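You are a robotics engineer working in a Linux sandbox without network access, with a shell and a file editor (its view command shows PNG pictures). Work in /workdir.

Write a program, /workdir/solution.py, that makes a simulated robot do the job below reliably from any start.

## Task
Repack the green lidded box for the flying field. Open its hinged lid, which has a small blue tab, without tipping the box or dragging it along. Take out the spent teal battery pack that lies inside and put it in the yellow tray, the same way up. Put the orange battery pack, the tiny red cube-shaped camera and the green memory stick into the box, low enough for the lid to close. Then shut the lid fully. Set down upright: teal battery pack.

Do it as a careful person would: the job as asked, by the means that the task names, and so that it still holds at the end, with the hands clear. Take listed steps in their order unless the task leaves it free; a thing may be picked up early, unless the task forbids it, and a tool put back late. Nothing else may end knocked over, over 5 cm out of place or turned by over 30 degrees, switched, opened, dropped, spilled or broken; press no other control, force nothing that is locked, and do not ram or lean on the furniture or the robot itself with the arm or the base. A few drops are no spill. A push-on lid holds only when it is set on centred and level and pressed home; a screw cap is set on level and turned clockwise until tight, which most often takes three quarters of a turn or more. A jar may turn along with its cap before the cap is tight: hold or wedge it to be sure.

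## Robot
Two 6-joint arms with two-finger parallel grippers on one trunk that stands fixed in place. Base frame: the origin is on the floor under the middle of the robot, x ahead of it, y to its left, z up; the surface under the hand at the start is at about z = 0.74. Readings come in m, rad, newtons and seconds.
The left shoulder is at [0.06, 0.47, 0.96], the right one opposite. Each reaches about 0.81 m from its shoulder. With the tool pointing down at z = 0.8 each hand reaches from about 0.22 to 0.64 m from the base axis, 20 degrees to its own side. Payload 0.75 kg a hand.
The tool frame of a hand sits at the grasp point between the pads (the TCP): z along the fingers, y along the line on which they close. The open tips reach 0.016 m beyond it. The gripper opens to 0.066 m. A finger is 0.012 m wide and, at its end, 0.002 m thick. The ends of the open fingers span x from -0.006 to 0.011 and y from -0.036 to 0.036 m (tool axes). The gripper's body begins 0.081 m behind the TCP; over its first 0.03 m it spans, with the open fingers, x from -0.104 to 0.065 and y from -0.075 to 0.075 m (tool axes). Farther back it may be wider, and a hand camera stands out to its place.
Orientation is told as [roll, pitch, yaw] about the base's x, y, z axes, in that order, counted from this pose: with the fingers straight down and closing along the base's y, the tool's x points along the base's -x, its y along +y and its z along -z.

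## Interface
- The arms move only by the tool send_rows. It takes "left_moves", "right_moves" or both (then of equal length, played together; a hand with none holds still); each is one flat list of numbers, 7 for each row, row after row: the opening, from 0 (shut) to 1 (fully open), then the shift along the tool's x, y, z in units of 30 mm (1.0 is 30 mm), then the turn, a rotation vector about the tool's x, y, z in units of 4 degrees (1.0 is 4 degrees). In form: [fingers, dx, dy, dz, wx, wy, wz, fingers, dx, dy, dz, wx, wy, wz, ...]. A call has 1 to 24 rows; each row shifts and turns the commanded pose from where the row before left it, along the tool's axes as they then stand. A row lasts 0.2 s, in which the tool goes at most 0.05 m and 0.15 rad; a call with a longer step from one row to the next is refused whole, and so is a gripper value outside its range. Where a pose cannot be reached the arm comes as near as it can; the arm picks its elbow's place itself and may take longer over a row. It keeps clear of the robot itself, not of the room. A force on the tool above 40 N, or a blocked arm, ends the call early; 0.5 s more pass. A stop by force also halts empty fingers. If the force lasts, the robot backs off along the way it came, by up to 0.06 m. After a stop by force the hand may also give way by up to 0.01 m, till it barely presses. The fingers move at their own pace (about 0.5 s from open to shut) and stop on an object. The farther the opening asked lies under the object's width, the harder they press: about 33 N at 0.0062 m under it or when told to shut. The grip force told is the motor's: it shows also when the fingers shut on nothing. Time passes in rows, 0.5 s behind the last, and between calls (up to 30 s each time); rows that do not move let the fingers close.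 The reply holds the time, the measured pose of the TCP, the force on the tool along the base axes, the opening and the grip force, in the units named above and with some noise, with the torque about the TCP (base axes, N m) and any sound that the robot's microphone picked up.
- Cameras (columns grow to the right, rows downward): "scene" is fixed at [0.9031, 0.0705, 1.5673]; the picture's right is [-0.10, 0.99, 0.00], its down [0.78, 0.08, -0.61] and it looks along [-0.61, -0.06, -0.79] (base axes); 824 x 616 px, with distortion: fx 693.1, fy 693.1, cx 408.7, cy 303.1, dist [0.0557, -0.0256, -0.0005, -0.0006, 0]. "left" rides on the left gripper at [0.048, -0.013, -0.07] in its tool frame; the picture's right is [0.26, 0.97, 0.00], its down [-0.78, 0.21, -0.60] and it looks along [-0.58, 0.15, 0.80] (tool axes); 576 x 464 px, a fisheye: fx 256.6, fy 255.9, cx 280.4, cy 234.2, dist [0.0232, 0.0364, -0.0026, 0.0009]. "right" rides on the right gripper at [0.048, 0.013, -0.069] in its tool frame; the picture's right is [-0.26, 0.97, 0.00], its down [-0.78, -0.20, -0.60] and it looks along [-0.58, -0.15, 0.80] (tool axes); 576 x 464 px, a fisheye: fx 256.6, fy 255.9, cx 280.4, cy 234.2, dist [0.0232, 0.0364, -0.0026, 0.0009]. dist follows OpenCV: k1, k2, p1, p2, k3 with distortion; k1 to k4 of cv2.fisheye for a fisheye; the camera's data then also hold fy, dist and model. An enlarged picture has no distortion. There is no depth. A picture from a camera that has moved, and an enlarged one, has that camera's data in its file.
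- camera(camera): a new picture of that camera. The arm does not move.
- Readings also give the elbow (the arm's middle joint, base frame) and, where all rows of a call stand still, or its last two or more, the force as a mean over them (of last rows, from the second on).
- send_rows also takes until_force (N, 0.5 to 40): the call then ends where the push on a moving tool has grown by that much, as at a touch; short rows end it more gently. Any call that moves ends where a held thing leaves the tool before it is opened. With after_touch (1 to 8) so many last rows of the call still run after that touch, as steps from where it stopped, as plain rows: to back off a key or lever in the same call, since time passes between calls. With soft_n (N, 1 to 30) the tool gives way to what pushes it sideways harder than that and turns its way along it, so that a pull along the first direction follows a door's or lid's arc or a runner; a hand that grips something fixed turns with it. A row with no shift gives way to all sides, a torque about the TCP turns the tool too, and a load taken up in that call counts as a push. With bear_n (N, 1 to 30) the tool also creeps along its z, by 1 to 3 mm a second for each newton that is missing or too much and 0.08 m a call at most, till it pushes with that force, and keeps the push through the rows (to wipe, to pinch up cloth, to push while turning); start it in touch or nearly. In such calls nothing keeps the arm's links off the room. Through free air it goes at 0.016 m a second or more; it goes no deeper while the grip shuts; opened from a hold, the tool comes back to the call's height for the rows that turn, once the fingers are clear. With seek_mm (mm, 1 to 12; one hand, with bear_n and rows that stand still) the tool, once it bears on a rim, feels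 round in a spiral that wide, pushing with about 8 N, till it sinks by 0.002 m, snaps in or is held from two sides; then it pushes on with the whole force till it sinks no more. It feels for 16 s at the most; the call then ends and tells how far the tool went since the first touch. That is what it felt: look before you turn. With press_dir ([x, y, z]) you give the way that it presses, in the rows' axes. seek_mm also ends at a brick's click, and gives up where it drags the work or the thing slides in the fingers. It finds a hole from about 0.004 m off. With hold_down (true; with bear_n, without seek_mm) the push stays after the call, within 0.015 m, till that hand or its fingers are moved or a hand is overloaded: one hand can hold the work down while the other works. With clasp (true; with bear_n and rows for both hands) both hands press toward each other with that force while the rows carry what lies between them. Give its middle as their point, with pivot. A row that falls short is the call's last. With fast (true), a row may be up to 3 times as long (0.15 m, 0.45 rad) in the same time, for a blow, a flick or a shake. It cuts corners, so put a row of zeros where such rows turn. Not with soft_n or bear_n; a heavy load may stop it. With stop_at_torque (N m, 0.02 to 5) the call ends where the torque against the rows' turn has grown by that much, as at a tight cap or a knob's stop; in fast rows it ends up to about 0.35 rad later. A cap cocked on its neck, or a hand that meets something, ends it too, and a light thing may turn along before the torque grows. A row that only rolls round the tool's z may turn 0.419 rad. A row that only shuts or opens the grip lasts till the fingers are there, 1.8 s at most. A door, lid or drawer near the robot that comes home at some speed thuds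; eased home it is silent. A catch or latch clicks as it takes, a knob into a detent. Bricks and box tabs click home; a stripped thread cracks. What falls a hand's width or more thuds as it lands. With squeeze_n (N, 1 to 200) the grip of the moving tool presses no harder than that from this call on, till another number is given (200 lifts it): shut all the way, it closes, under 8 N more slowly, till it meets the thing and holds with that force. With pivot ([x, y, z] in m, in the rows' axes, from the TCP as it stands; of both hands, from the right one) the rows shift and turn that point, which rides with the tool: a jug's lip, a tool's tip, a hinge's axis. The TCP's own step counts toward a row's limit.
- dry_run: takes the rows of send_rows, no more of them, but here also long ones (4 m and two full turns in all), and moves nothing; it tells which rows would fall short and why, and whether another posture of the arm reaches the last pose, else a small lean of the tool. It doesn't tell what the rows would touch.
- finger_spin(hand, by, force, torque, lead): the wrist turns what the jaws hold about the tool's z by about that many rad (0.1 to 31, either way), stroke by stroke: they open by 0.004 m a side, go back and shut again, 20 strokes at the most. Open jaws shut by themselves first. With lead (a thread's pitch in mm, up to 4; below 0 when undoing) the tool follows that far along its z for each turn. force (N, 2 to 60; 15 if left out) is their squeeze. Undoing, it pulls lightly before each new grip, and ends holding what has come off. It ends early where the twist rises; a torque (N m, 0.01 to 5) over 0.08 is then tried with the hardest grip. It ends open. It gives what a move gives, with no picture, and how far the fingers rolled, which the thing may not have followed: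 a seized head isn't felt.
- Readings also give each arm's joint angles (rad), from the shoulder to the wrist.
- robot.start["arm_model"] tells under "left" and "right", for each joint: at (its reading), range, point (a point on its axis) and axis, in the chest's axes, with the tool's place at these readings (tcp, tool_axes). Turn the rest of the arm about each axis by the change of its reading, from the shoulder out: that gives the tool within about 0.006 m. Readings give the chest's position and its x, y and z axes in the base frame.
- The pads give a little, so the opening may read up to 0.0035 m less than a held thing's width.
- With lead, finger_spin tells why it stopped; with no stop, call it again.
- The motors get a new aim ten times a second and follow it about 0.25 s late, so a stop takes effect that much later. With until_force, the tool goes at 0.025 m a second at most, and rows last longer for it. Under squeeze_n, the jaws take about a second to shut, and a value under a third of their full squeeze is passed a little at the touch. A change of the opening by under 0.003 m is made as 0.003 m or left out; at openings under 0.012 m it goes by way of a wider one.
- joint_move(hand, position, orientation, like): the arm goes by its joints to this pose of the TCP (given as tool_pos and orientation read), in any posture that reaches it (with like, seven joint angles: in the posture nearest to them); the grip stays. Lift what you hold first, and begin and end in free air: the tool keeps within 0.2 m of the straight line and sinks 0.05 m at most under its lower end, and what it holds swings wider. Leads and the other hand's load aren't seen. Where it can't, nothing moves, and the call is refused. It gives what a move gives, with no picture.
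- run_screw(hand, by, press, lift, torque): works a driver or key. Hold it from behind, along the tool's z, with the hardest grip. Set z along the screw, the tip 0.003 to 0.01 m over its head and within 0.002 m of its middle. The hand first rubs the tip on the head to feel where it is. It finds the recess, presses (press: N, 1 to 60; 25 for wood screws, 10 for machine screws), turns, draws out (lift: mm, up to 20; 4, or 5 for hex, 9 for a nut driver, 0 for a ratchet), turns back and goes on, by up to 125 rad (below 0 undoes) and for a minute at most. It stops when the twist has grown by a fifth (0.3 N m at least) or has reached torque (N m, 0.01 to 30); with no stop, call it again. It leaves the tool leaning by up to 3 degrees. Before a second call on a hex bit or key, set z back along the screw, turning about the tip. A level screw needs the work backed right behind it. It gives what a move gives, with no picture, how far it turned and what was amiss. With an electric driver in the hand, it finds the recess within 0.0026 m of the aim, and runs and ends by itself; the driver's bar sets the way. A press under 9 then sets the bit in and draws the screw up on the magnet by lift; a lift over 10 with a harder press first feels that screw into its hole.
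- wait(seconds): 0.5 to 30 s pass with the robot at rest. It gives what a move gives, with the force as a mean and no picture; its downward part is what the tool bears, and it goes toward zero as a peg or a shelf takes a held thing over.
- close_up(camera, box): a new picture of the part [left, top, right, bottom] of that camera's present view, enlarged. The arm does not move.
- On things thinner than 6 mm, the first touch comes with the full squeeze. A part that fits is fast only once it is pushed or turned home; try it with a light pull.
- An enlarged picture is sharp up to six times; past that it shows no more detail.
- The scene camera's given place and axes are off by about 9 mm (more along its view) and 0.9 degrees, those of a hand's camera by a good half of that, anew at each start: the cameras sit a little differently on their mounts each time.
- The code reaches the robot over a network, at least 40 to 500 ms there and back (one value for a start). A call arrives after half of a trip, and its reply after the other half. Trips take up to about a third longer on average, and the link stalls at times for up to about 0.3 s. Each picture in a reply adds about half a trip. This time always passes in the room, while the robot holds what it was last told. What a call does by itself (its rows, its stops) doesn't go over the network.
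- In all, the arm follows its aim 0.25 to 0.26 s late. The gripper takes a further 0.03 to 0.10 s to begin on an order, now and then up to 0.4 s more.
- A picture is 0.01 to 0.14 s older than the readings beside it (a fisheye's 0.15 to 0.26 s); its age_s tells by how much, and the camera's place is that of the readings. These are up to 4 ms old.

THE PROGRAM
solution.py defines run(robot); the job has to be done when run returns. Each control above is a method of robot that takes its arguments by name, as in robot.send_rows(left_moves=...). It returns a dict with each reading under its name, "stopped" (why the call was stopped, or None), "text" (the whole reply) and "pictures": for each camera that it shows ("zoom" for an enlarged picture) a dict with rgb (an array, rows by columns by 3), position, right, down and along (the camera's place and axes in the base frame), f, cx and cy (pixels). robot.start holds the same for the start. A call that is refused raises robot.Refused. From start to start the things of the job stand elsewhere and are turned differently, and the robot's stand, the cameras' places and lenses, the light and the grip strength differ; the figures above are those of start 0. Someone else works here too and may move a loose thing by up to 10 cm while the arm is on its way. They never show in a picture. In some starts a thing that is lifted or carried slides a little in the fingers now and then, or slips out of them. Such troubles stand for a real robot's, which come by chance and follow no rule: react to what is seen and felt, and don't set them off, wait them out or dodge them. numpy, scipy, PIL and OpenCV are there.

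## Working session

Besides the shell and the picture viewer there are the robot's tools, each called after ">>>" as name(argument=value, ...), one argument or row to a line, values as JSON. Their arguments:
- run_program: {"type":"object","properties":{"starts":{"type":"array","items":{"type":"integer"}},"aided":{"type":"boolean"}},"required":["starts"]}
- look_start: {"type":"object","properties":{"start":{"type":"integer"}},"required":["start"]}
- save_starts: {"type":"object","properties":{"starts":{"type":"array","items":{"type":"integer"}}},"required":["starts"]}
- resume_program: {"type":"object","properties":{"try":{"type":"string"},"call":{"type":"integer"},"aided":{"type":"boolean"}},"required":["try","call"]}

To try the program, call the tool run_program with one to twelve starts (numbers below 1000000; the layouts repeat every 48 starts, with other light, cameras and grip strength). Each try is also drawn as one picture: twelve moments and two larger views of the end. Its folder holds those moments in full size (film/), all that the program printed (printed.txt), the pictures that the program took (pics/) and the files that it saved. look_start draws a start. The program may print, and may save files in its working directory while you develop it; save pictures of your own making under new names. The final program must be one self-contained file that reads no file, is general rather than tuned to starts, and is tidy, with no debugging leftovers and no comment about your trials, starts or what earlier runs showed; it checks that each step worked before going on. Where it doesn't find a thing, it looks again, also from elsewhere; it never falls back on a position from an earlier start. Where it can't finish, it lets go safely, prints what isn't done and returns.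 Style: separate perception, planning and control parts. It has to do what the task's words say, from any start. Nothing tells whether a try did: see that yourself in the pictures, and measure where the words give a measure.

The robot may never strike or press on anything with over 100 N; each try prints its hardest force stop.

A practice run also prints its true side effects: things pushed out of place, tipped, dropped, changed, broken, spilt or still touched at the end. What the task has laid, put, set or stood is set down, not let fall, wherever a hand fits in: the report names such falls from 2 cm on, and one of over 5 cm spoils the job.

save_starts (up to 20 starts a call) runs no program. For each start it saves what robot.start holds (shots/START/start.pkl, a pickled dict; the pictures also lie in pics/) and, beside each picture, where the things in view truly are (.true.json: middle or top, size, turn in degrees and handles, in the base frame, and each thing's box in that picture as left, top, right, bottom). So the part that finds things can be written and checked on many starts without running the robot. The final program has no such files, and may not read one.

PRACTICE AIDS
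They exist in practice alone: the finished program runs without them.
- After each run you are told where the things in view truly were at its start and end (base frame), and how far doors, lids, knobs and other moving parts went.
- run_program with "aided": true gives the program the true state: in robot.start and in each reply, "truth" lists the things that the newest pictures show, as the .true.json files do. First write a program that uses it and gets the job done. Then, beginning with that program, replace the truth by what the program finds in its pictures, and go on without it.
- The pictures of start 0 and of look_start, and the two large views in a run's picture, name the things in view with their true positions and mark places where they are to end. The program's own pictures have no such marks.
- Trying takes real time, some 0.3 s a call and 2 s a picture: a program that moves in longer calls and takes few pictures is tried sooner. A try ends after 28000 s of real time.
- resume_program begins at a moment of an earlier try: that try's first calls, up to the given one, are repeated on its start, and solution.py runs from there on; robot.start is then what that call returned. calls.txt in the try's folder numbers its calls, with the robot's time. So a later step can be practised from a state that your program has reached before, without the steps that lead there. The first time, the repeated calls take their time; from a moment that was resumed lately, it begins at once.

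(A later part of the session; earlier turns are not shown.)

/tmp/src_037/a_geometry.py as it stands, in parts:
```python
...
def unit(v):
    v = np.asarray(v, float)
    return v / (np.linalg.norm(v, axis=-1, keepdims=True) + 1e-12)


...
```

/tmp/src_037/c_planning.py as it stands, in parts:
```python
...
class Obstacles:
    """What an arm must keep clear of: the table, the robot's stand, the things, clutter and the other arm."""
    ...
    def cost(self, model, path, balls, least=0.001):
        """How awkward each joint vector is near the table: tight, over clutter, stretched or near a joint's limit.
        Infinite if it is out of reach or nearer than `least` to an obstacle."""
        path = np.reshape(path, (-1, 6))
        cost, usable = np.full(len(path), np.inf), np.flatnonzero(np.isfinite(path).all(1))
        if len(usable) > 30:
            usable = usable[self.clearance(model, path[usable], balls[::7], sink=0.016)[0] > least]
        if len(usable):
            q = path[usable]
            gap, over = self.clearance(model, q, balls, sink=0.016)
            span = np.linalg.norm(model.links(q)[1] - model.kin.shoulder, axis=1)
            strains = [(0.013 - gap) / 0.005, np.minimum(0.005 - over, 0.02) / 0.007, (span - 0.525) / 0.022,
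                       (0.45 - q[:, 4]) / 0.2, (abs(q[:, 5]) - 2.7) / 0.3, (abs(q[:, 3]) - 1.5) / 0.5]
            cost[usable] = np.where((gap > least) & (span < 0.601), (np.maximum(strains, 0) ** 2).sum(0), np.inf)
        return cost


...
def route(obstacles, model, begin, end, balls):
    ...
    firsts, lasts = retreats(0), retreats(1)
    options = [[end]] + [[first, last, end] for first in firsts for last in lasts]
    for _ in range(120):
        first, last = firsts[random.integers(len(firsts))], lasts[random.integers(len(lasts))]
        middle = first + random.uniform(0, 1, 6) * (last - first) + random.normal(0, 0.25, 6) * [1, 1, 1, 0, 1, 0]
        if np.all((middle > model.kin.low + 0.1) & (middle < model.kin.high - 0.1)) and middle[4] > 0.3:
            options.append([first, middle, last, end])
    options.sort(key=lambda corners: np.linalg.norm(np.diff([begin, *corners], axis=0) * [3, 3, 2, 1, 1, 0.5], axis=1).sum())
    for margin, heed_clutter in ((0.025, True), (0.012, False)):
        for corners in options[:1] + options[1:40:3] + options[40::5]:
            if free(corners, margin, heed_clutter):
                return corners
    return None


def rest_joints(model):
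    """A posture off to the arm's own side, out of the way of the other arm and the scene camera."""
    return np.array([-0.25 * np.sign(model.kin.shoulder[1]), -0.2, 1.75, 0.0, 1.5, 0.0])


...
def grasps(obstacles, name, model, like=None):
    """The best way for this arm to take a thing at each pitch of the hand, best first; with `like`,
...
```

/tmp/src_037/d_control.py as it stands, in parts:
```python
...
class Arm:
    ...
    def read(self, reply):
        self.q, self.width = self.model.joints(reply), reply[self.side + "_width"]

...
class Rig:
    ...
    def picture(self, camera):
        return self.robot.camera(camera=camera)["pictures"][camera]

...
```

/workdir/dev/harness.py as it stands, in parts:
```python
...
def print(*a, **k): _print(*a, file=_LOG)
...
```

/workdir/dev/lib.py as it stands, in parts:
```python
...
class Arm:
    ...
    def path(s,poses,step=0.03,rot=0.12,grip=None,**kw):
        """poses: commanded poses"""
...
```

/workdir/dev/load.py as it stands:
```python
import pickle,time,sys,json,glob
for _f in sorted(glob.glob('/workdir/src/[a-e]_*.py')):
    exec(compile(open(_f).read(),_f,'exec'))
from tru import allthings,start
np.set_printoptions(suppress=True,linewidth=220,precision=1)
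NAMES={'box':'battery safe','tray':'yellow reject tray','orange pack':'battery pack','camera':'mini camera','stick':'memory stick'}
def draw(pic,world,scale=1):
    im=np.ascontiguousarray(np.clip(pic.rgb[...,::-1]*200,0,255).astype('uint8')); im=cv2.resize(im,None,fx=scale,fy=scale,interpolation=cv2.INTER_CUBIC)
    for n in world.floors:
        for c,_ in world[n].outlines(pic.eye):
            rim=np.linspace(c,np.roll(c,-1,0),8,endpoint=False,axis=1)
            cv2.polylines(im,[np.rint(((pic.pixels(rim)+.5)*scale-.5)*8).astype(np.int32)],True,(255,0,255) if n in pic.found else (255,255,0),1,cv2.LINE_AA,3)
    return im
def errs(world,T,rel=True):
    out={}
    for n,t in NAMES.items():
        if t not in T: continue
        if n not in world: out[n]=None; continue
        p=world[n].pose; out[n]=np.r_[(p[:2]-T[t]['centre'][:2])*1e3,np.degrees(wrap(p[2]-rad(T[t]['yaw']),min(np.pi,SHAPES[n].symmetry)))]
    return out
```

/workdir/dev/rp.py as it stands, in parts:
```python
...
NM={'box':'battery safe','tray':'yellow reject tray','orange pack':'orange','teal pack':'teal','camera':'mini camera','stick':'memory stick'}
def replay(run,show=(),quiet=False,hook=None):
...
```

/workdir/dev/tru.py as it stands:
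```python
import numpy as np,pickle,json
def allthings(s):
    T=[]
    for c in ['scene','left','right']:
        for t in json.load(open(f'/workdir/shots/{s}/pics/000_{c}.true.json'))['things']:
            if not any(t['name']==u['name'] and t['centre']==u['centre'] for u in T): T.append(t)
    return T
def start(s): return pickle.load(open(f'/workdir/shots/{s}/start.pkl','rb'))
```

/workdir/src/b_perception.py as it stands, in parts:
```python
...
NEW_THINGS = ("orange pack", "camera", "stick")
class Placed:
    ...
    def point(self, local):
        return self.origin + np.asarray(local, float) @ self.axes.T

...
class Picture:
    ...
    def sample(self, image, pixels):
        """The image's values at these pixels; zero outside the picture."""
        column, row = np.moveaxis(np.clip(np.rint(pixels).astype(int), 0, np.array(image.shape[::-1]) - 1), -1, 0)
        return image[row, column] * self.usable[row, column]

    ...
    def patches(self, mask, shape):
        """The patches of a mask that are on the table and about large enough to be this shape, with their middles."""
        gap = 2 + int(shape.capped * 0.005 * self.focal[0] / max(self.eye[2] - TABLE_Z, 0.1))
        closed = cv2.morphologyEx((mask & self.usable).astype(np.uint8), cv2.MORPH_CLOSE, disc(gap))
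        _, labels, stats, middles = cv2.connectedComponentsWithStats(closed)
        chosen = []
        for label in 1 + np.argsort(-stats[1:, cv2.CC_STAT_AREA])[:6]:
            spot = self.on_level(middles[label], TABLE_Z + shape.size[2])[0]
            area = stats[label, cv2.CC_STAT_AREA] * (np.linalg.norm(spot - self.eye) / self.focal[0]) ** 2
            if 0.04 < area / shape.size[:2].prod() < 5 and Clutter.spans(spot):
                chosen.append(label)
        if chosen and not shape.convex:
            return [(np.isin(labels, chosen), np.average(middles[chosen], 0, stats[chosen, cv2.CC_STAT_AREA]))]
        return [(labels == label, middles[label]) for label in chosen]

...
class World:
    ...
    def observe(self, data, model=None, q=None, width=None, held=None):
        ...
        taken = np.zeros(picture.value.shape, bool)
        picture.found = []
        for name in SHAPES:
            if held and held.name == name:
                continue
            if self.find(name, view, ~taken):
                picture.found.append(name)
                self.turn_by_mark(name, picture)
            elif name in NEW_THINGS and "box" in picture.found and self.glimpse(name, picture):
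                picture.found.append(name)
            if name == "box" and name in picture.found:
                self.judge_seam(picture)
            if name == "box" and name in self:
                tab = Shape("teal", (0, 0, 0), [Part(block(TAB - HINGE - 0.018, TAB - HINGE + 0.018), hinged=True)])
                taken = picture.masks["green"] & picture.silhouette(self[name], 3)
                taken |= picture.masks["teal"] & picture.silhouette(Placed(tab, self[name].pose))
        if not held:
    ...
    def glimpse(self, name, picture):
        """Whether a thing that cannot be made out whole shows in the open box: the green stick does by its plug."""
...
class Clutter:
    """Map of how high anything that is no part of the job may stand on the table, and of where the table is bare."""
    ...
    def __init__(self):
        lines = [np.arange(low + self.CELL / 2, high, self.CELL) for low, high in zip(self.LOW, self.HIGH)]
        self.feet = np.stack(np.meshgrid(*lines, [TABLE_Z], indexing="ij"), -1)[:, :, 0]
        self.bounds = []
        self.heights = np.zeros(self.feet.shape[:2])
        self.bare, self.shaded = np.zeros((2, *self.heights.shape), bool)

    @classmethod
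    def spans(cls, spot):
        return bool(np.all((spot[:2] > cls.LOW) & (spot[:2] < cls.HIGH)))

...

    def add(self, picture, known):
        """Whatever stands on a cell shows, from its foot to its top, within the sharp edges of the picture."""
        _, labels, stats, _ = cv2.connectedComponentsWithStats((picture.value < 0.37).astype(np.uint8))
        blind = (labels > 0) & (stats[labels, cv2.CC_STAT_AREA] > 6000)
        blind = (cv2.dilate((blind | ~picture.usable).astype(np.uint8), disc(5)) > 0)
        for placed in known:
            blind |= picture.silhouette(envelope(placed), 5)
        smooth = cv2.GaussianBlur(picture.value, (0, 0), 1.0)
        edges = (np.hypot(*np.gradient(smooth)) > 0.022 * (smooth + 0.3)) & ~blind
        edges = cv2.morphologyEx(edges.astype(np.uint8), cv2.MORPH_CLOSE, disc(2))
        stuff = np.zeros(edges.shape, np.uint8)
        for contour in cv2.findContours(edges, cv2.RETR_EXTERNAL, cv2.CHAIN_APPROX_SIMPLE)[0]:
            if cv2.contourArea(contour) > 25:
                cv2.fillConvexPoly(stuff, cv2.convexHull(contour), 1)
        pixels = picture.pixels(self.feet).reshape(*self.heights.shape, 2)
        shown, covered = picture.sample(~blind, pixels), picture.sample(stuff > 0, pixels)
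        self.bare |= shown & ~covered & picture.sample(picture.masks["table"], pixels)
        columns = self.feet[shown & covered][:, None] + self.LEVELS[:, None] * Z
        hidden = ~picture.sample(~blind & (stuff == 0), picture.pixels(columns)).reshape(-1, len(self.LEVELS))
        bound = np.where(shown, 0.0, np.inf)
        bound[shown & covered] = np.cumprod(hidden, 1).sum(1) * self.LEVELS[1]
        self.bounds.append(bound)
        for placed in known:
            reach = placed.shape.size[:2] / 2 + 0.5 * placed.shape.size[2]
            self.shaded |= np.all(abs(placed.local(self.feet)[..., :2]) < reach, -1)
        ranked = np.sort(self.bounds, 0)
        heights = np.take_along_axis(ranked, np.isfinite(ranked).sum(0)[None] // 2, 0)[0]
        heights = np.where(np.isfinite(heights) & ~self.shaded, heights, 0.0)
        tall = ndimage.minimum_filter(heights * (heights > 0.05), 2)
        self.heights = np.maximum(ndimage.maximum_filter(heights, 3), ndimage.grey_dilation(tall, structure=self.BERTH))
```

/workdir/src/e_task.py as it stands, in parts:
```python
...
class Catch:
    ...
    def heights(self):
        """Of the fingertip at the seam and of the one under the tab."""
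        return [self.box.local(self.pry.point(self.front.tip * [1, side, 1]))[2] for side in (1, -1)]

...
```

```bash
cd /workdir && cat > dev/mvd.py <<'E'
# when did things move: mvd.py RUN name
import sys,pickle,numpy as np
sys.path.insert(0,'/workdir')
st,ev=pickle.load(open(f'/workdir/runs/{sys.argv[1]}/events.pkl','rb'))
last={}
for e in ev:
    for n,t in e[3].items():
        if len(sys.argv)>2 and not any(a in n for a in sys.argv[2:]): continue
        v=np.r_[np.array(t['centre'])*1e3,t['yaw'],t['tilt']]
        if n not in last or abs(v-last[n]).max()>2.5:
            print(e[4],n,v.round(0)); last[n]=v
E
python dev/mvd.py 038_start2 cup; grep -v "catch\|below\|clamp\|touch" runs/038_start2/log.txt | sed -n 8,70p | cut -c1-130
```

```text
0 paper cup [451. 295. 786. 133.   0.]
163 paper cup [449. 292. 782. 131.   7.]
165 paper cup [439. 277. 783. 118.  67.]
171 paper cup [433. 259. 772. 130.  84.]
[21] see right  box(1,-2,0)lid0.0/-0.0 seam tra(2,-3,-0) ora(3,-5,-0) sti(-4,-3,0) cam(1,-4,1)
[26] see right  box(1,-2,0)lid0.0/-0.0 seam
[34] see left  box(1,-4,0)lid-0.0/-0.0 tra(1,-3,-0) ora(2,-2,-0) sti(-5,-1,0)
[37] see left  ora(3,-2,-1) sti(-5,-1,1)
[71] see right  box(1,-1,-1)lid2.6/2.6 seam tra(0,-2,-0) ora(2,-3,-0) sti(-5,-1,-0) cam(1,-2,1)
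[71] stroke right 2.4 58 | box [-5.  1.  0.] y2 t0 lid 2.6
[78] led [ 2.1 -0.7 -0.8] | box [-4.  5.  0.] y2 t0 lid 58.4
[80] see scene  box(-1,-0,0)lid58.8/58.7 tra(1,-3,-0)
[82] stroke right 2.9 105 | box [-4.  5.  0.] y2 t0 lid 58.6
[87] led [-0.4  0.   1.5] | box [-4.  5.  0.] y2 t0 lid 105.5
[89] see scene  box(-0,-1,-0)lid106.4/105.5 tra(1,-3,0) ora(2,-2,-1) tea(1,-1,-0) sti(-5,0,0) cam(0,-2,-1)
[89] pick teal pack right [180. -30.   0.  12.  -0.   0.] 4.7 5.2 False | box [-4.  5.  0.] y2 t0 lid 105.5
[93] see right  box(1,-0,-0)lid106.4/105.5 ora(3,-1,-1) tea(-0,-0,-0) sti(-7,2,1)
[99] see right  box(0,-1,-0)lid106.4/105.5 ora(3,-1,-1) tea(-1,-0,0) sti(-8,3,0)
[100] down [1.  0.2 0.2] | box [-4.  5.  0.] y2 t0 lid 105.5
[101] shut 34.7 [ 2.  -0.1  0.4] | box [-4.  5.  0.] y2 t0 lid 105.5
[102] placing 0.5 0.742 | box [-4.  5.  0.] y2 t0 lid 105.5
[107] see right  tra(-0,-3,-0)
[107] placing 0.5 0.742 | box [-4.  5.  0.] y2 t0 lid 105.5
[117] see right  tra(-2,-3,-1) tea(-2,-4,-0)
[117] pick orange pack right [  0. -40.  -6.   0.  -0.   1.] 6.2 13.4 False | box [-4.  5.  0.] y2 t0 lid 105.5
[121] see right  box(-1,-1,-0)lid106.4/105.5 ora(-1,-2,-0) sti(-5,-2,0)
[127] see right  box(-0,-1,-0)lid106.5/105.5 ora(-2,-2,-0)
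[128] down [ 0.4 -0.2 -1.1] | box [-4.  5.  0.] y2 t0 lid 105.5
[129] shut 34.9 [ 0.4  0.9 -0.9] | box [-4.  5.  0.] y2 t0 lid 105.5
[130] placing 7.2 0.744 | box [-4.  5.  0.] y2 t0 lid 105.5
[135] see right  box(-0,-1,-0)lid106.5/105.5
[135] placing 7.2 0.744 | box [-4.  5.  0.] y2 t0 lid 105.5
[146] see right  box(-0,-1,0)lid106.5/105.5 ora(1,-1,-1)
[148] pick camera left [180   0  -8   0   0   0] 0.3 7.5 False | box [-4.  5.  0.] y2 t0 lid 105.5
[152] see left  box(-1,-1,0)lid106.5/105.5 tra(-2,-2,-0) tea(38,-120,-5) sti(-7,1,1) cam(-2,1,0)
Setback: the camera does not lie as planned
[152] SETBACK the camera does not lie as planned  | box [-4.  5.  0.] y2 t0 lid 105.5
[152] pick camera left [ 0 30  0  0  0  0] 8.7 15.9 False | box [-4.  5.  0.] y2 t0 lid 105.5
[157] see left  sti(-7,1,0) cam(-2,0,0)
[163] see left  sti(-7,1,0) cam(-3,1,-0)
[164] down [-3.3 -0.5  2.3] | box [-4.  5.  0.] y2 t0 lid 105.5
[165] shut 17.8 [-3.  -0.8  2.3] | box [-4.  5.  0.] y2 t0 lid 105.5
[166] placing 7.2 0.744 | box [-4.  5.  0.] y2 t0 lid 105.5
[171] see left  tra(-2,-2,-0) ora(-0,-1,-0)
[171] placing 7.1 0.744 | box [-4.  5.  0.] y2 t0 lid 105.5
[183] see left  box(1,-1,0)lid106.5/105.6 tra(-2,-2,-1) ora(-0,-1,-0) cam(-1,0,0)
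[185] pick stick right [180.  30.   6. -24.  -0.   1.] 5.1 9.9 False | box [-5.  4.  0.] y2 t0 lid 105.6
[189] see right  sti(-8,1,0)
[196] see right  sti(-8,2,0)
[197] down [1.3 0.3 1.8] | box [-5.  4.  0.] y2 t0 lid 105.6
[198] shut 16.0 [1.5 1.1 1.9] | box [-5.  4.  0.] y2 t0 lid 105.6
[199] placing 4.7 0.744 | box [-5.  4.  0.] y2 t0 lid 105.6
[202] see right  box(0,-1,0)lid106.5/105.6 ora(0,-1,-0) cam(-1,-0,0)
[202] placing 4.7 0.744 | box [-5.  4.  0.] y2 t0 lid 105.6
[213] see right  box(0,-1,0)lid106.4/105.7 ora(0,-1,-0) sti(-3,10,0) cam(-1,-1,-0)
[216] see scene  box(0,-1,0)lid106.4/105.7 tra(-2,-2,-0) ora(0,-1,-1) tea(-2,-1,1) sti(-3,10,0) cam(-1,-1,3)
[216] stroke left 0.6 58 | box [-5.  4.  0.] y2 t0 lid 105.7
[222] led [ 0.5  1.5 -0.3] | box [-5.  4.  0.] y2 t0 lid 57.7
[224] see scene  box(-1,-1,-0)lid57.6/57.6 tra(-1,-2,-0) tea(-4,-1,-2)
[224] stroke left 1.8 0 | box [-5.  4.  0.] y2 t0 lid 57.6
[228] led [3.5 0.2 9. ] | box [-4.  4.  0.] y2 t0 lid 2.0
[229] press 8 [-46.3 -67.   85.2] | F [4. 1. 0.] [ 10. -11.   4.] box [-4.  4.  0.] y2 t0 lid 1.9
[230] press 14 [-46.6 -66.4  84. ] | F [ 4.  1. -0.] [ 3. -6.  6.] box [-5.  4.  0.] y2 t0 lid 1.3
[231] !!  ['heard: click'] [3. 1. 0.] [ 6. -8. 11.] box [-6.  5.  0.] y2 t0 lid -0.0
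[231] press 20 [-48.  -64.3  80.5] | F [3. 1. 0.] [ 6. -8. 11.] box [-6.  5.  0.] y2 t0 lid -0.0
[239] see right  box(-1,-1,-1)lid0.0/-0.0 seam tra(-2,-3,-0)
[242] see scene  box(-1,-1,-1)lid0.0/-0.0 tra(-2,-2,-0) tea(-4,-2,-3)
```

View /workdir/runs/038_start2/film.png

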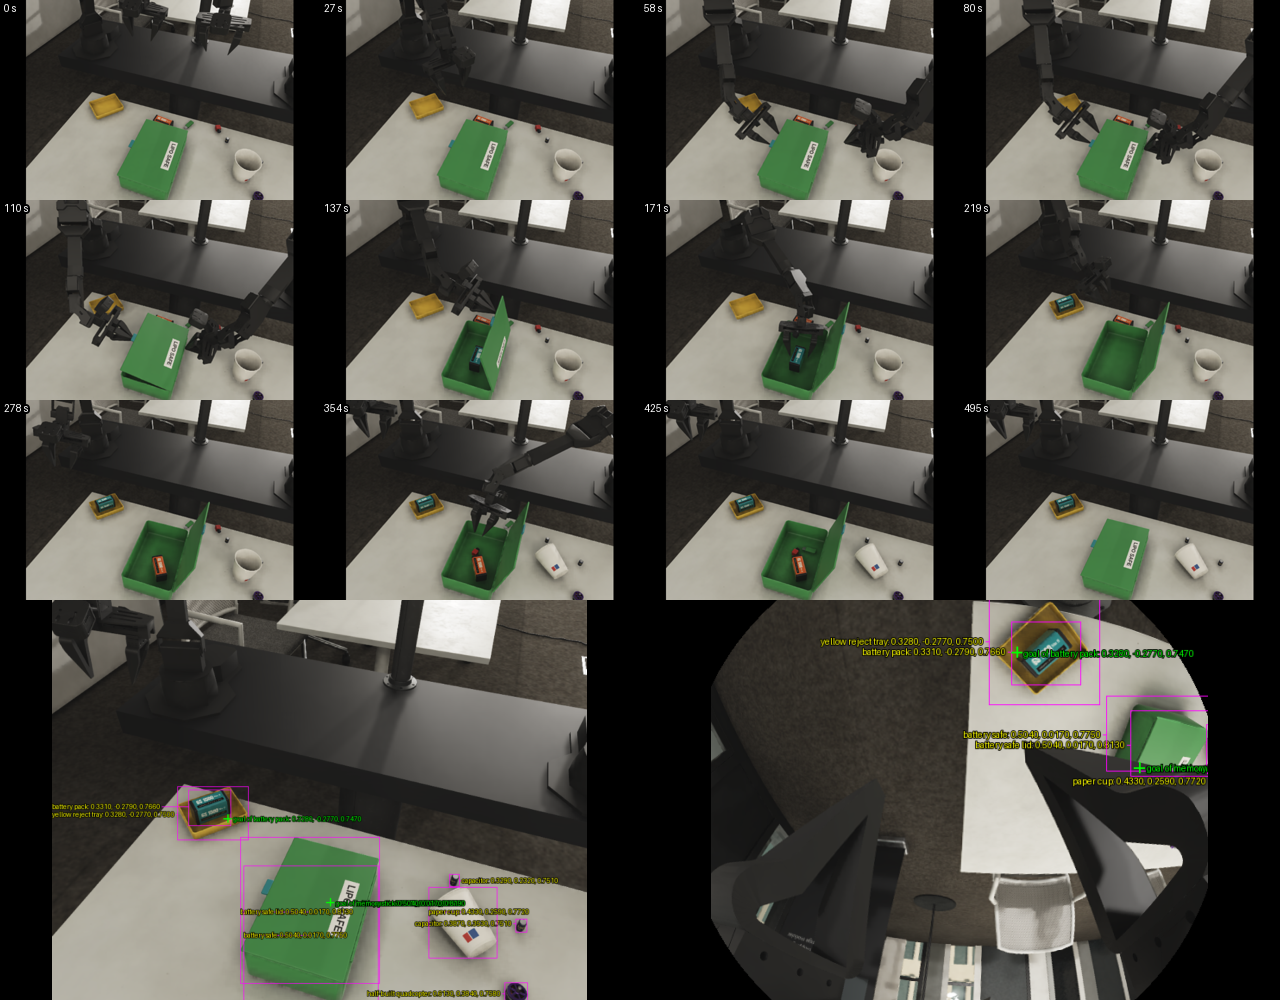

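```bash
cd /workdir && grep -v "catch\|below\|clamp\|Setback:" runs/038_start1/log.txt | sed 's/| box.*//' | awk -F'[][]' '$2>=92 && $2<=135' | cut -c1-130; echo; grep -v "catch\|below\|clamp\|Setback:" runs/038_start4/log.txt | sed 's/| box.*//' | awk -F'[][]' '($2>=118 && $2<=158) || ($2>=252 && $2<=275)' | cut -c1-130;  python dev/mvd.py 038_start4 orange stick; cat dev/rp.py
```

```text
[92] see scene  box(-4,-6,-0)lid105.7/104.7 tra(-4,-6,-0) ora(-1,-6,1) tea(-4,-6,0) cam(-5,-7,1)
[92] pick teal pack left [180. -20.   0.   0.   0.   0.] 0.2 1.8 True 
[96] see left  box(-3,-5,-0)lid105.7/104.7 tra(-4,-6,-0) ora(-1,-6,0) tea(-5,-6,-0)
[102] see left  box(-3,-5,-0)lid105.7/104.7 ora(-2,-5,-1) tea(-5,-5,-0)
[103] down [-0.3  1.2 -0.5] 
[104] shut 34.7 [ 0.7  0.6 -0.4] 
[105] placing 1.1 0.74 
[110] see left  tra(-5,-4,-0) ora(-4,-3,0) sti(2,-10,0) cam(-3,-5,3)
[110] placing 1.1 0.74 
[115] touch [ 0.3 -0.4  2.1] 34.7 
[116] touch [ 0.3 -0.9  2.9] 34.7 
[117] touch [ 1.  -2.4  6. ] 34.7 
[122] see left  tra(-5,-3,-0) ora(-4,-4,-0) tea(-4,-3,-1) sti(2,-10,0) cam(-3,-6,3)
[124] pick teal pack right [180.   0.   0.   0.   0.   0.] 0.0 0.1 False 
[127] see right  box(-2,-4,-0)lid105.7/104.7 tra(-4,-5,-0) ora(-3,-5,-1) tea(-4,-4,-0) sti(2,-11,0) cam(-3,-7,3)
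[127] SETBACK the teal pack does not lie as planned  
[127] pick teal pack right [180.  10.   0.   0.   0.   0.] 0.2 0.3 False 
[130] see right  box(-2,-4,-1)lid105.6/104.7 tra(-5,-6,-0) ora(-3,-6,-1) tea(-4,-5,-0) sti(1,-12,-0) cam(-3,-7,2)
[130] SETBACK the teal pack does not lie as planned  
[130] pick teal pack right [180. -10.   0. -12.   0.   0.] 0.5 0.6 False 
[133] see right  box(-2,-4,-0)lid105.6/104.7 tra(-5,-6,-0) ora(-3,-6,-1) tea(-4,-5,-0) cam(-4,-7,2)

[119] see right  box(-1,2,0)lid106.1/105.3 tra(1,1,-0) ora(0,1,1) tea(2,-1,-0) sti(5,0,0) cam(1,2,-0)
[124] see right  box(-1,2,0)lid106.1/105.3 tra(1,1,-0) ora(1,1,1) tea(3,-2,-0) cam(2,3,-1)
[125] down [ 1.4 -0.5  0.1] 
[126] shut 34.5 [1.8 0.1 0.3] 
[127] placing 9.3 0.744 
[128] !! stopped in row 20 (right hand): the held thing left the tool; the commanded pose is now the measured one [] [ -5. -11.  -
[128] SETBACK the right arm was stopped  
[131] see scene  box(-0,2,0)lid106.3/105.3 tra(1,1,1) ora(2,1,1) tea(0,0,-0) sti(5,-0,0) cam(1,1,-0)
[131] pick orange pack right [  0. -40.   0.   0.   0.   0.] 2.0 12.0 False 
[135] see right  box(-0,2,0)lid106.2/105.3 ora(3,2,1) sti(6,0,0) cam(1,1,-0)
[141] see right  box(0,2,0)lid106.2/105.3 ora(1,1,0) sti(6,1,-0) cam(1,1,-0)
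[142] down [-0.1  2.1  1.6] 
[143] shut 34.5 [0.4 4.  1.5] 
[144] !! stopped in row 10 (right hand): the held thing left the tool; the commanded pose is now the measured one [] [-0.  0.  2.]
[144] SETBACK the right arm was stopped  
[147] see scene  box(0,2,0)lid106.2/105.3 tra(2,2,1) ora(12,8,-6) tea(0,1,-0) sti(5,-0,-0) cam(1,1,-0)
[147] pick orange pack right [  0. -30.   0.   0.   0.   0.] 0.7 10.0 False 
[151] see right  box(0,2,0)lid106.2/105.3 tra(3,2,0) ora(15,9,-7) sti(5,0,0) cam(1,1,0)
[157] see right  box(1,2,0)lid106.1/105.3 tra(3,1,1) ora(15,9,-7) sti(5,1,0) cam(1,1,-0)
[158] down [2.2 1.1 1.5] 
[252] see right  ora(4,4,-0) cam(2,2,-0)
[252] placing 4.2 0.744 
[257] touch [-1.2  2.3  2.3] 15.9 
[258] touch [0.  3.5 5.5] 15.9 
[263] see right  ora(5,5,-0) cam(1,2,0)
[266] see right  ora(4,4,1) cam(2,3,0)
[266] SETBACK the stick is not where it was set down  
[269] see scene  box(2,2,0)lid106.2/105.3 tra(3,2,1) ora(4,3,1) tea(1,1,0) sti(3,-18,-90) cam(3,2,2)
[270] see scene  box(2,2,0)lid106.2/105.3 tra(3,2,1) ora(4,3,1) tea(1,1,0) sti(3,-18,-90) cam(3,1,2)
[270] stroke left 0.6 58 
0 orange [ 306.  -13.  759. -178.    0.]
0 memory stick [312. 170. 744. 154.   0.]
131 orange [293.  10. 759.  14. 180.]
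159 orange [309.  20. 759.   8. 180.]
164 orange [517.   7. 855.  32. 171.]
171 orange [545.  22. 763.  32. 180.]
222 memory stick [329.  18. 800. -60.   2.]
230 memory stick [332.  12. 744. -60.   0.]
247 memory stick [332.  14. 744. -72.   2.]
252 memory stick [451.  35. 839. -88.   2.]
260 memory stick [449.  35. 748. -88.   0.]
# replay perception: rp.py RUN [calls to draw...]   (env Q=1: only large errors)
from load import *
import os,types
NM={'box':'battery safe','tray':'yellow reject tray','orange pack':'orange','teal pack':'teal','camera':'mini camera','stick':'memory stick'}
def replay(run,show=(),quiet=False,hook=None):
    st,ev=pickle.load(open(glob.glob(f'/workdir/runs/{run}'+('' if run.endswith('/') else '*/')+'events.pkl')[0],'rb'))
    M={k:ArmModel(st,k) for k in('left','right')}; w=World(list(M.values())); ims=[]
    def c(x):
        if isinstance(x,str) and x in M: return M[x]
        if isinstance(x,dict) and 'held' in x: return types.SimpleNamespace(name=x['held'],model=M[x['side']],corners=x['corners'],origin=x['origin'],axes=x['axes'])
        return x
    for name,a,k,T,call in ev:
        a=[c(x) for x in a]; k={n:c(x) for n,x in k.items()}
        if hook: hook(w,name,a,k,call)
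        if name=='disturb' and k: a,k=[k['lid']],{}
        if name=='seam_height': name='below_seam'
        out=getattr(w,name)(*a,**k)
        if name!='observe': continue
        s=''; bad=False
        b=w['box'].pose[:2]-T['battery safe']['centre'][:2] if 'box' in w and 'battery safe' in T else np.zeros(2)
        for n in out.found:
            if n=='seam': s+=' seam'; continue
            p=w[n].pose; t=T.get(NM[n])
            if t is None: s+=' %s?'%n[:3]; continue
            cc=np.array(t['centre'][:2]); y=rad(t['yaw'])
            if n=='camera': y-=np.pi/2; cc=cc-0.0055*np.array([np.cos(y),np.sin(y)])
            e=(p[:2]-cc-(b if n!='box' else 0))*1e3; ey=np.degrees(wrap(p[2]-y,2*np.pi if n in('box','camera') else np.pi))
            s+=' %s(%.0f,%.0f,%.0f)'%(n[:3],*e,ey); bad|=np.hypot(*e)>(15 if n=='box' else 10) or abs(ey)>5
            if n=='box':
                L=T.get('battery safe lid',{}).get('now',-1); s+='lid%.1f/%.1f'%(np.degrees(p[3]),L); bad|=abs(np.degrees(p[3])-L)>(1 if L<5 else 4)
        if bad and call>0 or not quiet or call in show: print(run,call,a[1].side if len(a)>1 and a[1] else 'scene',s)
        if call in show:
            im=draw(out,w); im[~out.usable]=im[~out.usable]//2+np.uint8([60,0,0]); ims.append(cv2.resize(im,(int(im.shape[1]*464/im.shape[0]),464),interpolation=cv2.INTER_AREA))
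        if show and call>=max(show): break
    if ims:
        rows=[np.hstack(ims[i:i+3]) for i in range(0,len(ims),3)]; W=max(r.shape[1] for r in rows)
        cv2.imwrite('/workdir/v/a.png',np.vstack([np.pad(r,((0,0),(0,W-r.shape[1]),(0,0))) for r in rows]))
    return w
if __name__=='__main__':
    replay(sys.argv[1],[int(a) for a in sys.argv[2:]],quiet=bool(os.environ.get('Q')) or len(sys.argv)>2)
```

```bash
cd /workdir && export OMP_NUM_THREADS=1 && cat dev/load.py dev/cl.py && cd dev && python - <<'E'
from rp import *
def hook(w,name,a,k,call):
    if call in (127,130,133) and name=='observe':
        M=[m for m in w.slots if isinstance(m,ArmModel)]
        ob=Obstacles({n:w[n] for n in w.floors},w.clutter,{m:rest_joints(m) for m in M})
        print(call,'before',w['teal pack'].pose,[(g.choice[:4],round(g.cost,1)) for g in grasps(ob,'teal pack',M[1])[:3]])
w=replay('038_start1',[127,130,133],quiet=True,hook=hook)
E
```

```text
import pickle,time,sys,json,glob
for _f in sorted(glob.glob('/workdir/src/[a-e]_*.py')):
    exec(compile(open(_f).read(),_f,'exec'))
from tru import allthings,start
np.set_printoptions(suppress=True,linewidth=220,precision=1)
NAMES={'box':'battery safe','tray':'yellow reject tray','orange pack':'battery pack','camera':'mini camera','stick':'memory stick'}
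def draw(pic,world,scale=1):
    im=np.ascontiguousarray(np.clip(pic.rgb[...,::-1]*200,0,255).astype('uint8')); im=cv2.resize(im,None,fx=scale,fy=scale,interpolation=cv2.INTER_CUBIC)
    for n in world.floors:
        for c,_ in world[n].outlines(pic.eye):
            rim=np.linspace(c,np.roll(c,-1,0),8,endpoint=False,axis=1)
            cv2.polylines(im,[np.rint(((pic.pixels(rim)+.5)*scale-.5)*8).astype(np.int32)],True,(255,0,255) if n in pic.found else (255,255,0),1,cv2.LINE_AA,3)
    return im
def errs(world,T,rel=True):
    out={}
    for n,t in NAMES.items():
        if t not in T: continue
        if n not in world: out[n]=None; continue
        p=world[n].pose; out[n]=np.r_[(p[:2]-T[t]['centre'][:2])*1e3,np.degrees(wrap(p[2]-rad(T[t]['yaw']),min(np.pi,SHAPES[n].symmetry)))]
    return out
import rp,sys,io,contextlib
from rp import *
ims=[]
for S in sys.argv[2:]:
    class Stop(Exception): pass
    W=[]
    def hook(w,n,a,k,c):
        W[:]=[w]
        if n=='observe' and len(a)>3 and a[3]<0.06: raise Stop
    try:
        with contextlib.redirect_stdout(io.StringIO()): replay(f'{sys.argv[1]}_start{S}/',[],quiet=True,hook=hook)
    except Stop: pass
    w=W[0]; M=[m for m in w.slots if isinstance(m,ArmModel)]
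    st,ev=pickle.load(open(f'/workdir/runs/{sys.argv[1]}_start{S}/events.pkl','rb')); T=ev[-1][3]
    ob=Obstacles({n:w[n] for n in w.floors},w.clutter,{m:rest_joints(m) for m in M})
    f,r,c=catch_braces(ob,M); g,o=ob.changed(box=None).clearance(r.model,[*r.approach(w['box'])],hand_balls(r.opening))
    cup=T.get('paper cup'); 
    h=w.clutter.heights; im=cv2.applyColorMap((h/0.12*255).astype('uint8'),cv2.COLORMAP_VIRIDIS); im=cv2.resize(im,None,fx=2,fy=2,interpolation=0)
    px=lambda p:tuple(((np.array(p[:2])-Clutter.LOW)/Clutter.CELL*2).astype(int)[::-1])
    if cup: cv2.circle(im,px(cup['centre']),int(cup['size'][0]/2/Clutter.CELL*2),(0,0,255),1); print(S,cup['size'],'map',w.clutter.height_at(np.array(cup['centre'])),'tip',r.tip,'tilt',np.degrees(np.arccos(-r.tool[2,2])).round(),'xup',r.tool[2,0].round(2),'price',round(r.price,1),'cost',round(c,1),'over',o*1e3)
    cv2.polylines(im,[np.array([px(w['box'].point([x,y,0])) for x,y in((-.12,-.08),(.12,-.08),(.12,.08),(-.12,.08))])],True,(0,255,0))
    ims.append(im)
cv2.imwrite('/workdir/v/a.png',np.vstack([np.hstack(ims[i:i+3]) for i in range(0,len(ims),3)]))
127 before [ 0.3 -0.1 -1.8  0. ] [(array([180.,   0.,   0.,   0.]), np.float64(0.0)), (array([180.,  10.,   0.,   0.]), np.float64(0.2)), (array([180., -20.,   0.,   0.]), np.float64(0.2))]
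038_start1 127 right  box(-2,-4,-0)lid105.7/104.7 tra(-2,-2,-0) ora(-1,-1,-1) tea(-1,-1,-0) sti(4,-7,0) cam(-1,-3,3)
130 before [ 0.3 -0.1 -1.8  0. ] [(array([180.,  10.,   0.,   0.]), np.float64(0.2)), (array([180.,   0.,   0., -12.]), np.float64(0.4)), (array([ 0.,  0.,  0., 12.]), np.float64(0.4))]
038_start1 130 right  box(-2,-4,-1)lid105.6/104.7 tra(-3,-2,-0) ora(-2,-2,-1) tea(-2,-1,-0) sti(3,-8,-0) cam(-1,-4,2)
133 before [ 0.3 -0.1 -1.8  0. ] [(array([180., -10.,   0., -12.]), np.float64(0.5)), (array([180., -20.,   0., -12.]), np.float64(0.7)), (array([  0., -30.,   0.,   0.]), np.float64(1.8))]
038_start1 133 right  box(-2,-4,-0)lid105.6/104.7 tra(-3,-2,-0) ora(-1,-2,-1) tea(-2,-1,-0) cam(-2,-3,2)
```

```bash
cd /workdir/dev && export OMP_NUM_THREADS=1 && cat > cm.py <<'E'
# clutter maps: cm.py RUN_startS:call,call ...
import io,contextlib
from rp import *
ims=[]
for arg in sys.argv[1:]:
    run,calls=arg.split(':'); calls=[int(c) for c in calls.split(',')]
    st,ev=pickle.load(open(f'/workdir/runs/{run}/events.pkl','rb')); T=ev[0][3]; T={**ev[-1][3],**T}
    class Stop(Exception): pass
    def hook(w,n,a,k,c):
        while calls and c>calls[0]:
            h=w.clutter.heights; im=cv2.applyColorMap((np.clip(h/0.12,0,1)*255).astype('uint8'),cv2.COLORMAP_VIRIDIS); im[w.clutter.bare&(h==0)]=(70,70,70); im=cv2.resize(im,None,fx=2,fy=2,interpolation=0)
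            px=lambda p:tuple(((np.array(p[:2])-Clutter.LOW)/Clutter.CELL*2).astype(int)[::-1])
            for nm,t in T.items():
                if nm not in NM.values() and 'lid' not in nm: cv2.circle(im,px(t['centre']),int(max(t['size'][:2])/2/Clutter.CELL*2),(0,0,255),1)
            for nm in w.floors:
                x,y=w[nm].shape.size[:2]/2; cv2.polylines(im,[np.array([px(w[nm].point([a*x,b*y,0])) for a,b in((-1,-1),(1,-1),(1,1),(-1,1))])],True,(0,255,0))
            cv2.putText(im,f'{run} {calls.pop(0)}',(4,14),0,0.45,(255,255,255)); ims.append(im)
        if not calls: raise Stop
    try:
        with contextlib.redirect_stdout(io.StringIO()): replay(run+'/',[],quiet=True,hook=hook)
    except Stop: pass
while len(ims)%3: ims.append(0*ims[0])
cv2.imwrite('/workdir/v/a.png',np.vstack([np.hstack(ims[i:i+3]) for i in range(0,len(ims),3)]))
E
python cm.py 038_start1:124,127,130 038_start2:20,152,210 038_start0:20,120,220
```

```text
(no output)
```

View /workdir/v/a.png

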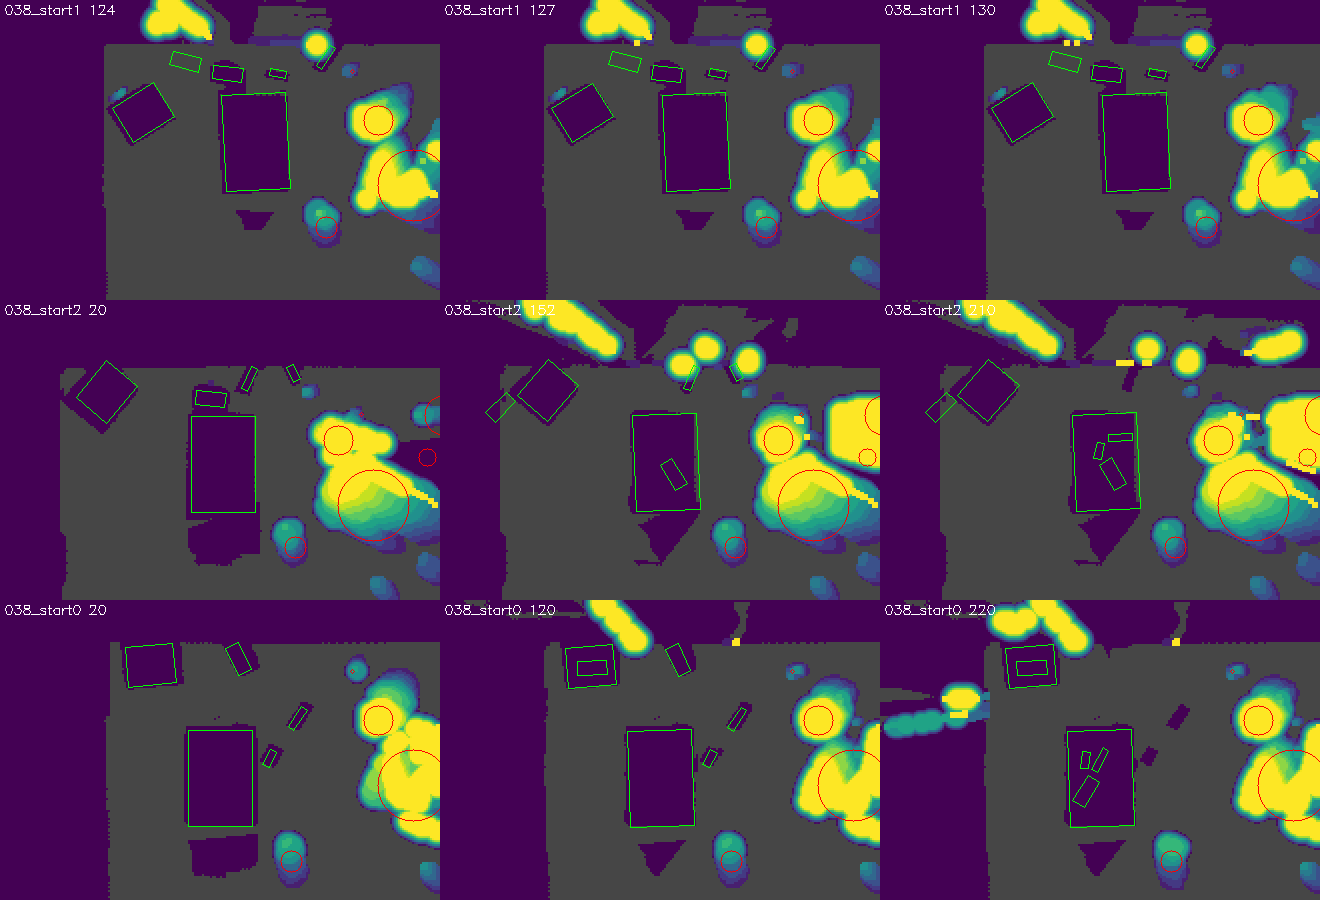

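```bash
cd /workdir/dev && export OMP_NUM_THREADS=1 && python rp.py 038_start2/ 152 171 213 | tail -3; for s in 0 1 2 4 5 6; do Q=1 python rp.py 038_start$s/ | cut -c1-170; done
```

```text
038_start2/ 152 left  box(-1,-1,0)lid106.5/105.5 tra(-1,-1,-0) tea(38,-119,-5) sti(-6,2,1) cam(-1,2,0)
038_start2/ 171 left  tra(-1,-1,-0) ora(1,0,-0)
038_start2/ 213 right  box(0,-1,0)lid106.4/105.7 ora(0,-1,-0) sti(-3,11,0) cam(-1,-0,-0)
038_start2/ 152 left  box(-1,-1,0)lid106.5/105.5 tra(-1,-1,-0) tea(38,-119,-5) sti(-6,2,1) cam(-1,2,0)
038_start2/ 213 right  box(0,-1,0)lid106.4/105.7 ora(0,-1,-0) sti(-3,11,0) cam(-1,-0,-0)
038_start2/ 216 scene  box(0,-1,0)lid106.4/105.7 tra(-2,-2,-0) ora(-0,-1,-1) tea(-2,-0,1) sti(-3,11,0) cam(-1,-1,3)
038_start4/ 31 left  box(1,-1,0)lid-0.0/-0.0 tra(1,2,-1) ora(-3,2,-6) cam(-0,0,1)
038_start4/ 147 scene  box(0,2,0)lid106.2/105.3 tra(1,-0,1) ora(12,6,-6) tea(-0,-1,-0) sti(5,-2,-0) cam(0,-1,-0)
038_start4/ 151 right  box(0,2,0)lid106.2/105.3 tra(2,-0,0) ora(14,7,-7) sti(5,-2,0) cam(1,-1,0)
038_start4/ 157 right  box(1,2,0)lid106.1/105.3 tra(3,-1,1) ora(14,7,-7) sti(5,-1,0) cam(0,-1,-0)
038_start4/ 252 right  ora(13,2,-0) cam(10,-1,-0)
038_start4/ 263 right  ora(13,3,-0) cam(9,-0,0)
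038_start4/ 266 right  ora(12,1,1) cam(9,0,0)
038_start4/ 269 scene  box(2,2,0)lid106.2/105.3 tra(0,-0,1) ora(2,1,1) tea(-1,-1,0) sti(0,-20,-90) cam(0,-1,2)
038_start4/ 270 scene  box(2,2,0)lid106.2/105.3 tra(0,-0,1) ora(2,1,1) tea(-1,-1,0) sti(0,-20,-90) cam(1,-1,2)
038_start5/ 262 left  box(2,3,0)lid56.9/56.7 tra(-8,-1,-8) tea(-1,-2,1)
```

View /workdir/v/a.png

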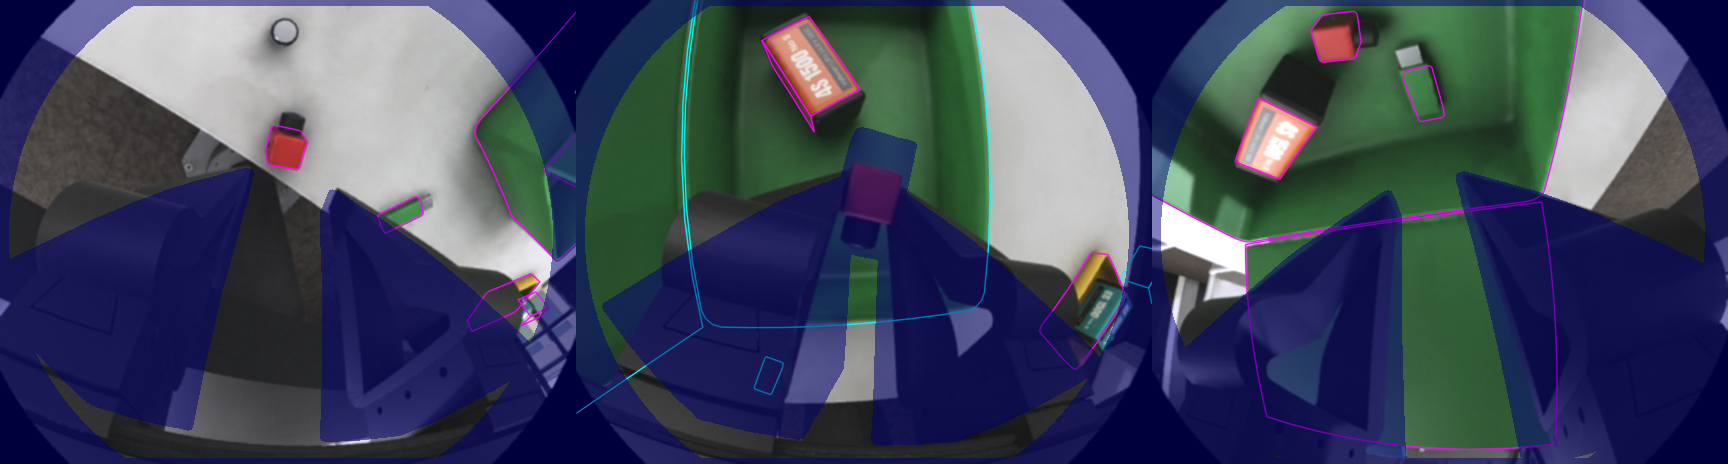

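```bash
cd /workdir && python - <<'E'
p='src/b_perception.py'; s=open(p).read()
s=s.replace('''            area = stats[label, cv2.CC_STAT_AREA] * (np.linalg.norm(spot - self.eye) / self.focal[0]) ** 2
            if 0.04 < area / shape.size[:2].prod() < 5 and Clutter.spans(spot):''','''            area = stats[label, cv2.CC_STAT_AREA] * (np.linalg.norm(spot - self.eye) / self.focal[0]) ** 2
            grazing = shape.convex and unit(self.eye - spot)[2] < 0.35
            if 0.04 < area / shape.size[:2].prod() < 5 and Clutter.spans(spot) and not grazing:''')
s=s.replace('''elif name in NEW_THINGS and "box" in picture.found and self.glimpse(name, picture):''','''elif name in NEW_THINGS and "box" in self and self.glimpse(name, picture):''')
s=s.replace('''        self.bare, self.shaded = np.zeros((2, *self.heights.shape), bool)
''','''        self.table, self.bare, self.shaded = np.zeros((3, *self.heights.shape), bool)
''')
s=s.replace('''        self.bare |= shown & ~covered & picture.sample(picture.masks["table"], pixels)
''','''        bare = shown & ~covered & picture.sample(picture.masks["table"], pixels)
        if not picture.fisheye:
            self.outline_table(bare)
        self.bare = (self.bare | bare) & self.table
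''')
s=s.replace('''np.isfinite(heights) & ~self.shaded, heights''','''np.isfinite(heights) & self.table & ~self.shaded, heights''')
s=s.replace('''    def add(self, picture, known):''','''    def outline_table(self, bare):
        """The scene camera shows the table's near and right edges; beyond its view the table goes on."""
        labels, count = ndimage.label(bare)
        if count:
            near, right = np.argwhere(labels == 1 + np.bincount(labels.ravel())[1:].argmax()).min(0) + 2
            self.table[:] = False
            self.table[near:, right:] = True

    def add(self, picture, known):''')
open(p,'w').write(s)
p='src/c_planning.py'; s=open(p).read()
s=s.replace("np.minimum(0.005 - over, 0.02) / 0.007","np.minimum(0.005 - over, 0.05) / 0.007")
s=s.replace("((0.025, True), (0.012, False))","((0.025, True), (0.012, True), (0.012, False))")
open(p,'w').write(s)
E
cd dev; export OMP_NUM_THREADS=1; python cm.py 038_start1:10,130,220 038_start2:20,152,210 038_start4:20,120,266
```

```text
(no output)
```

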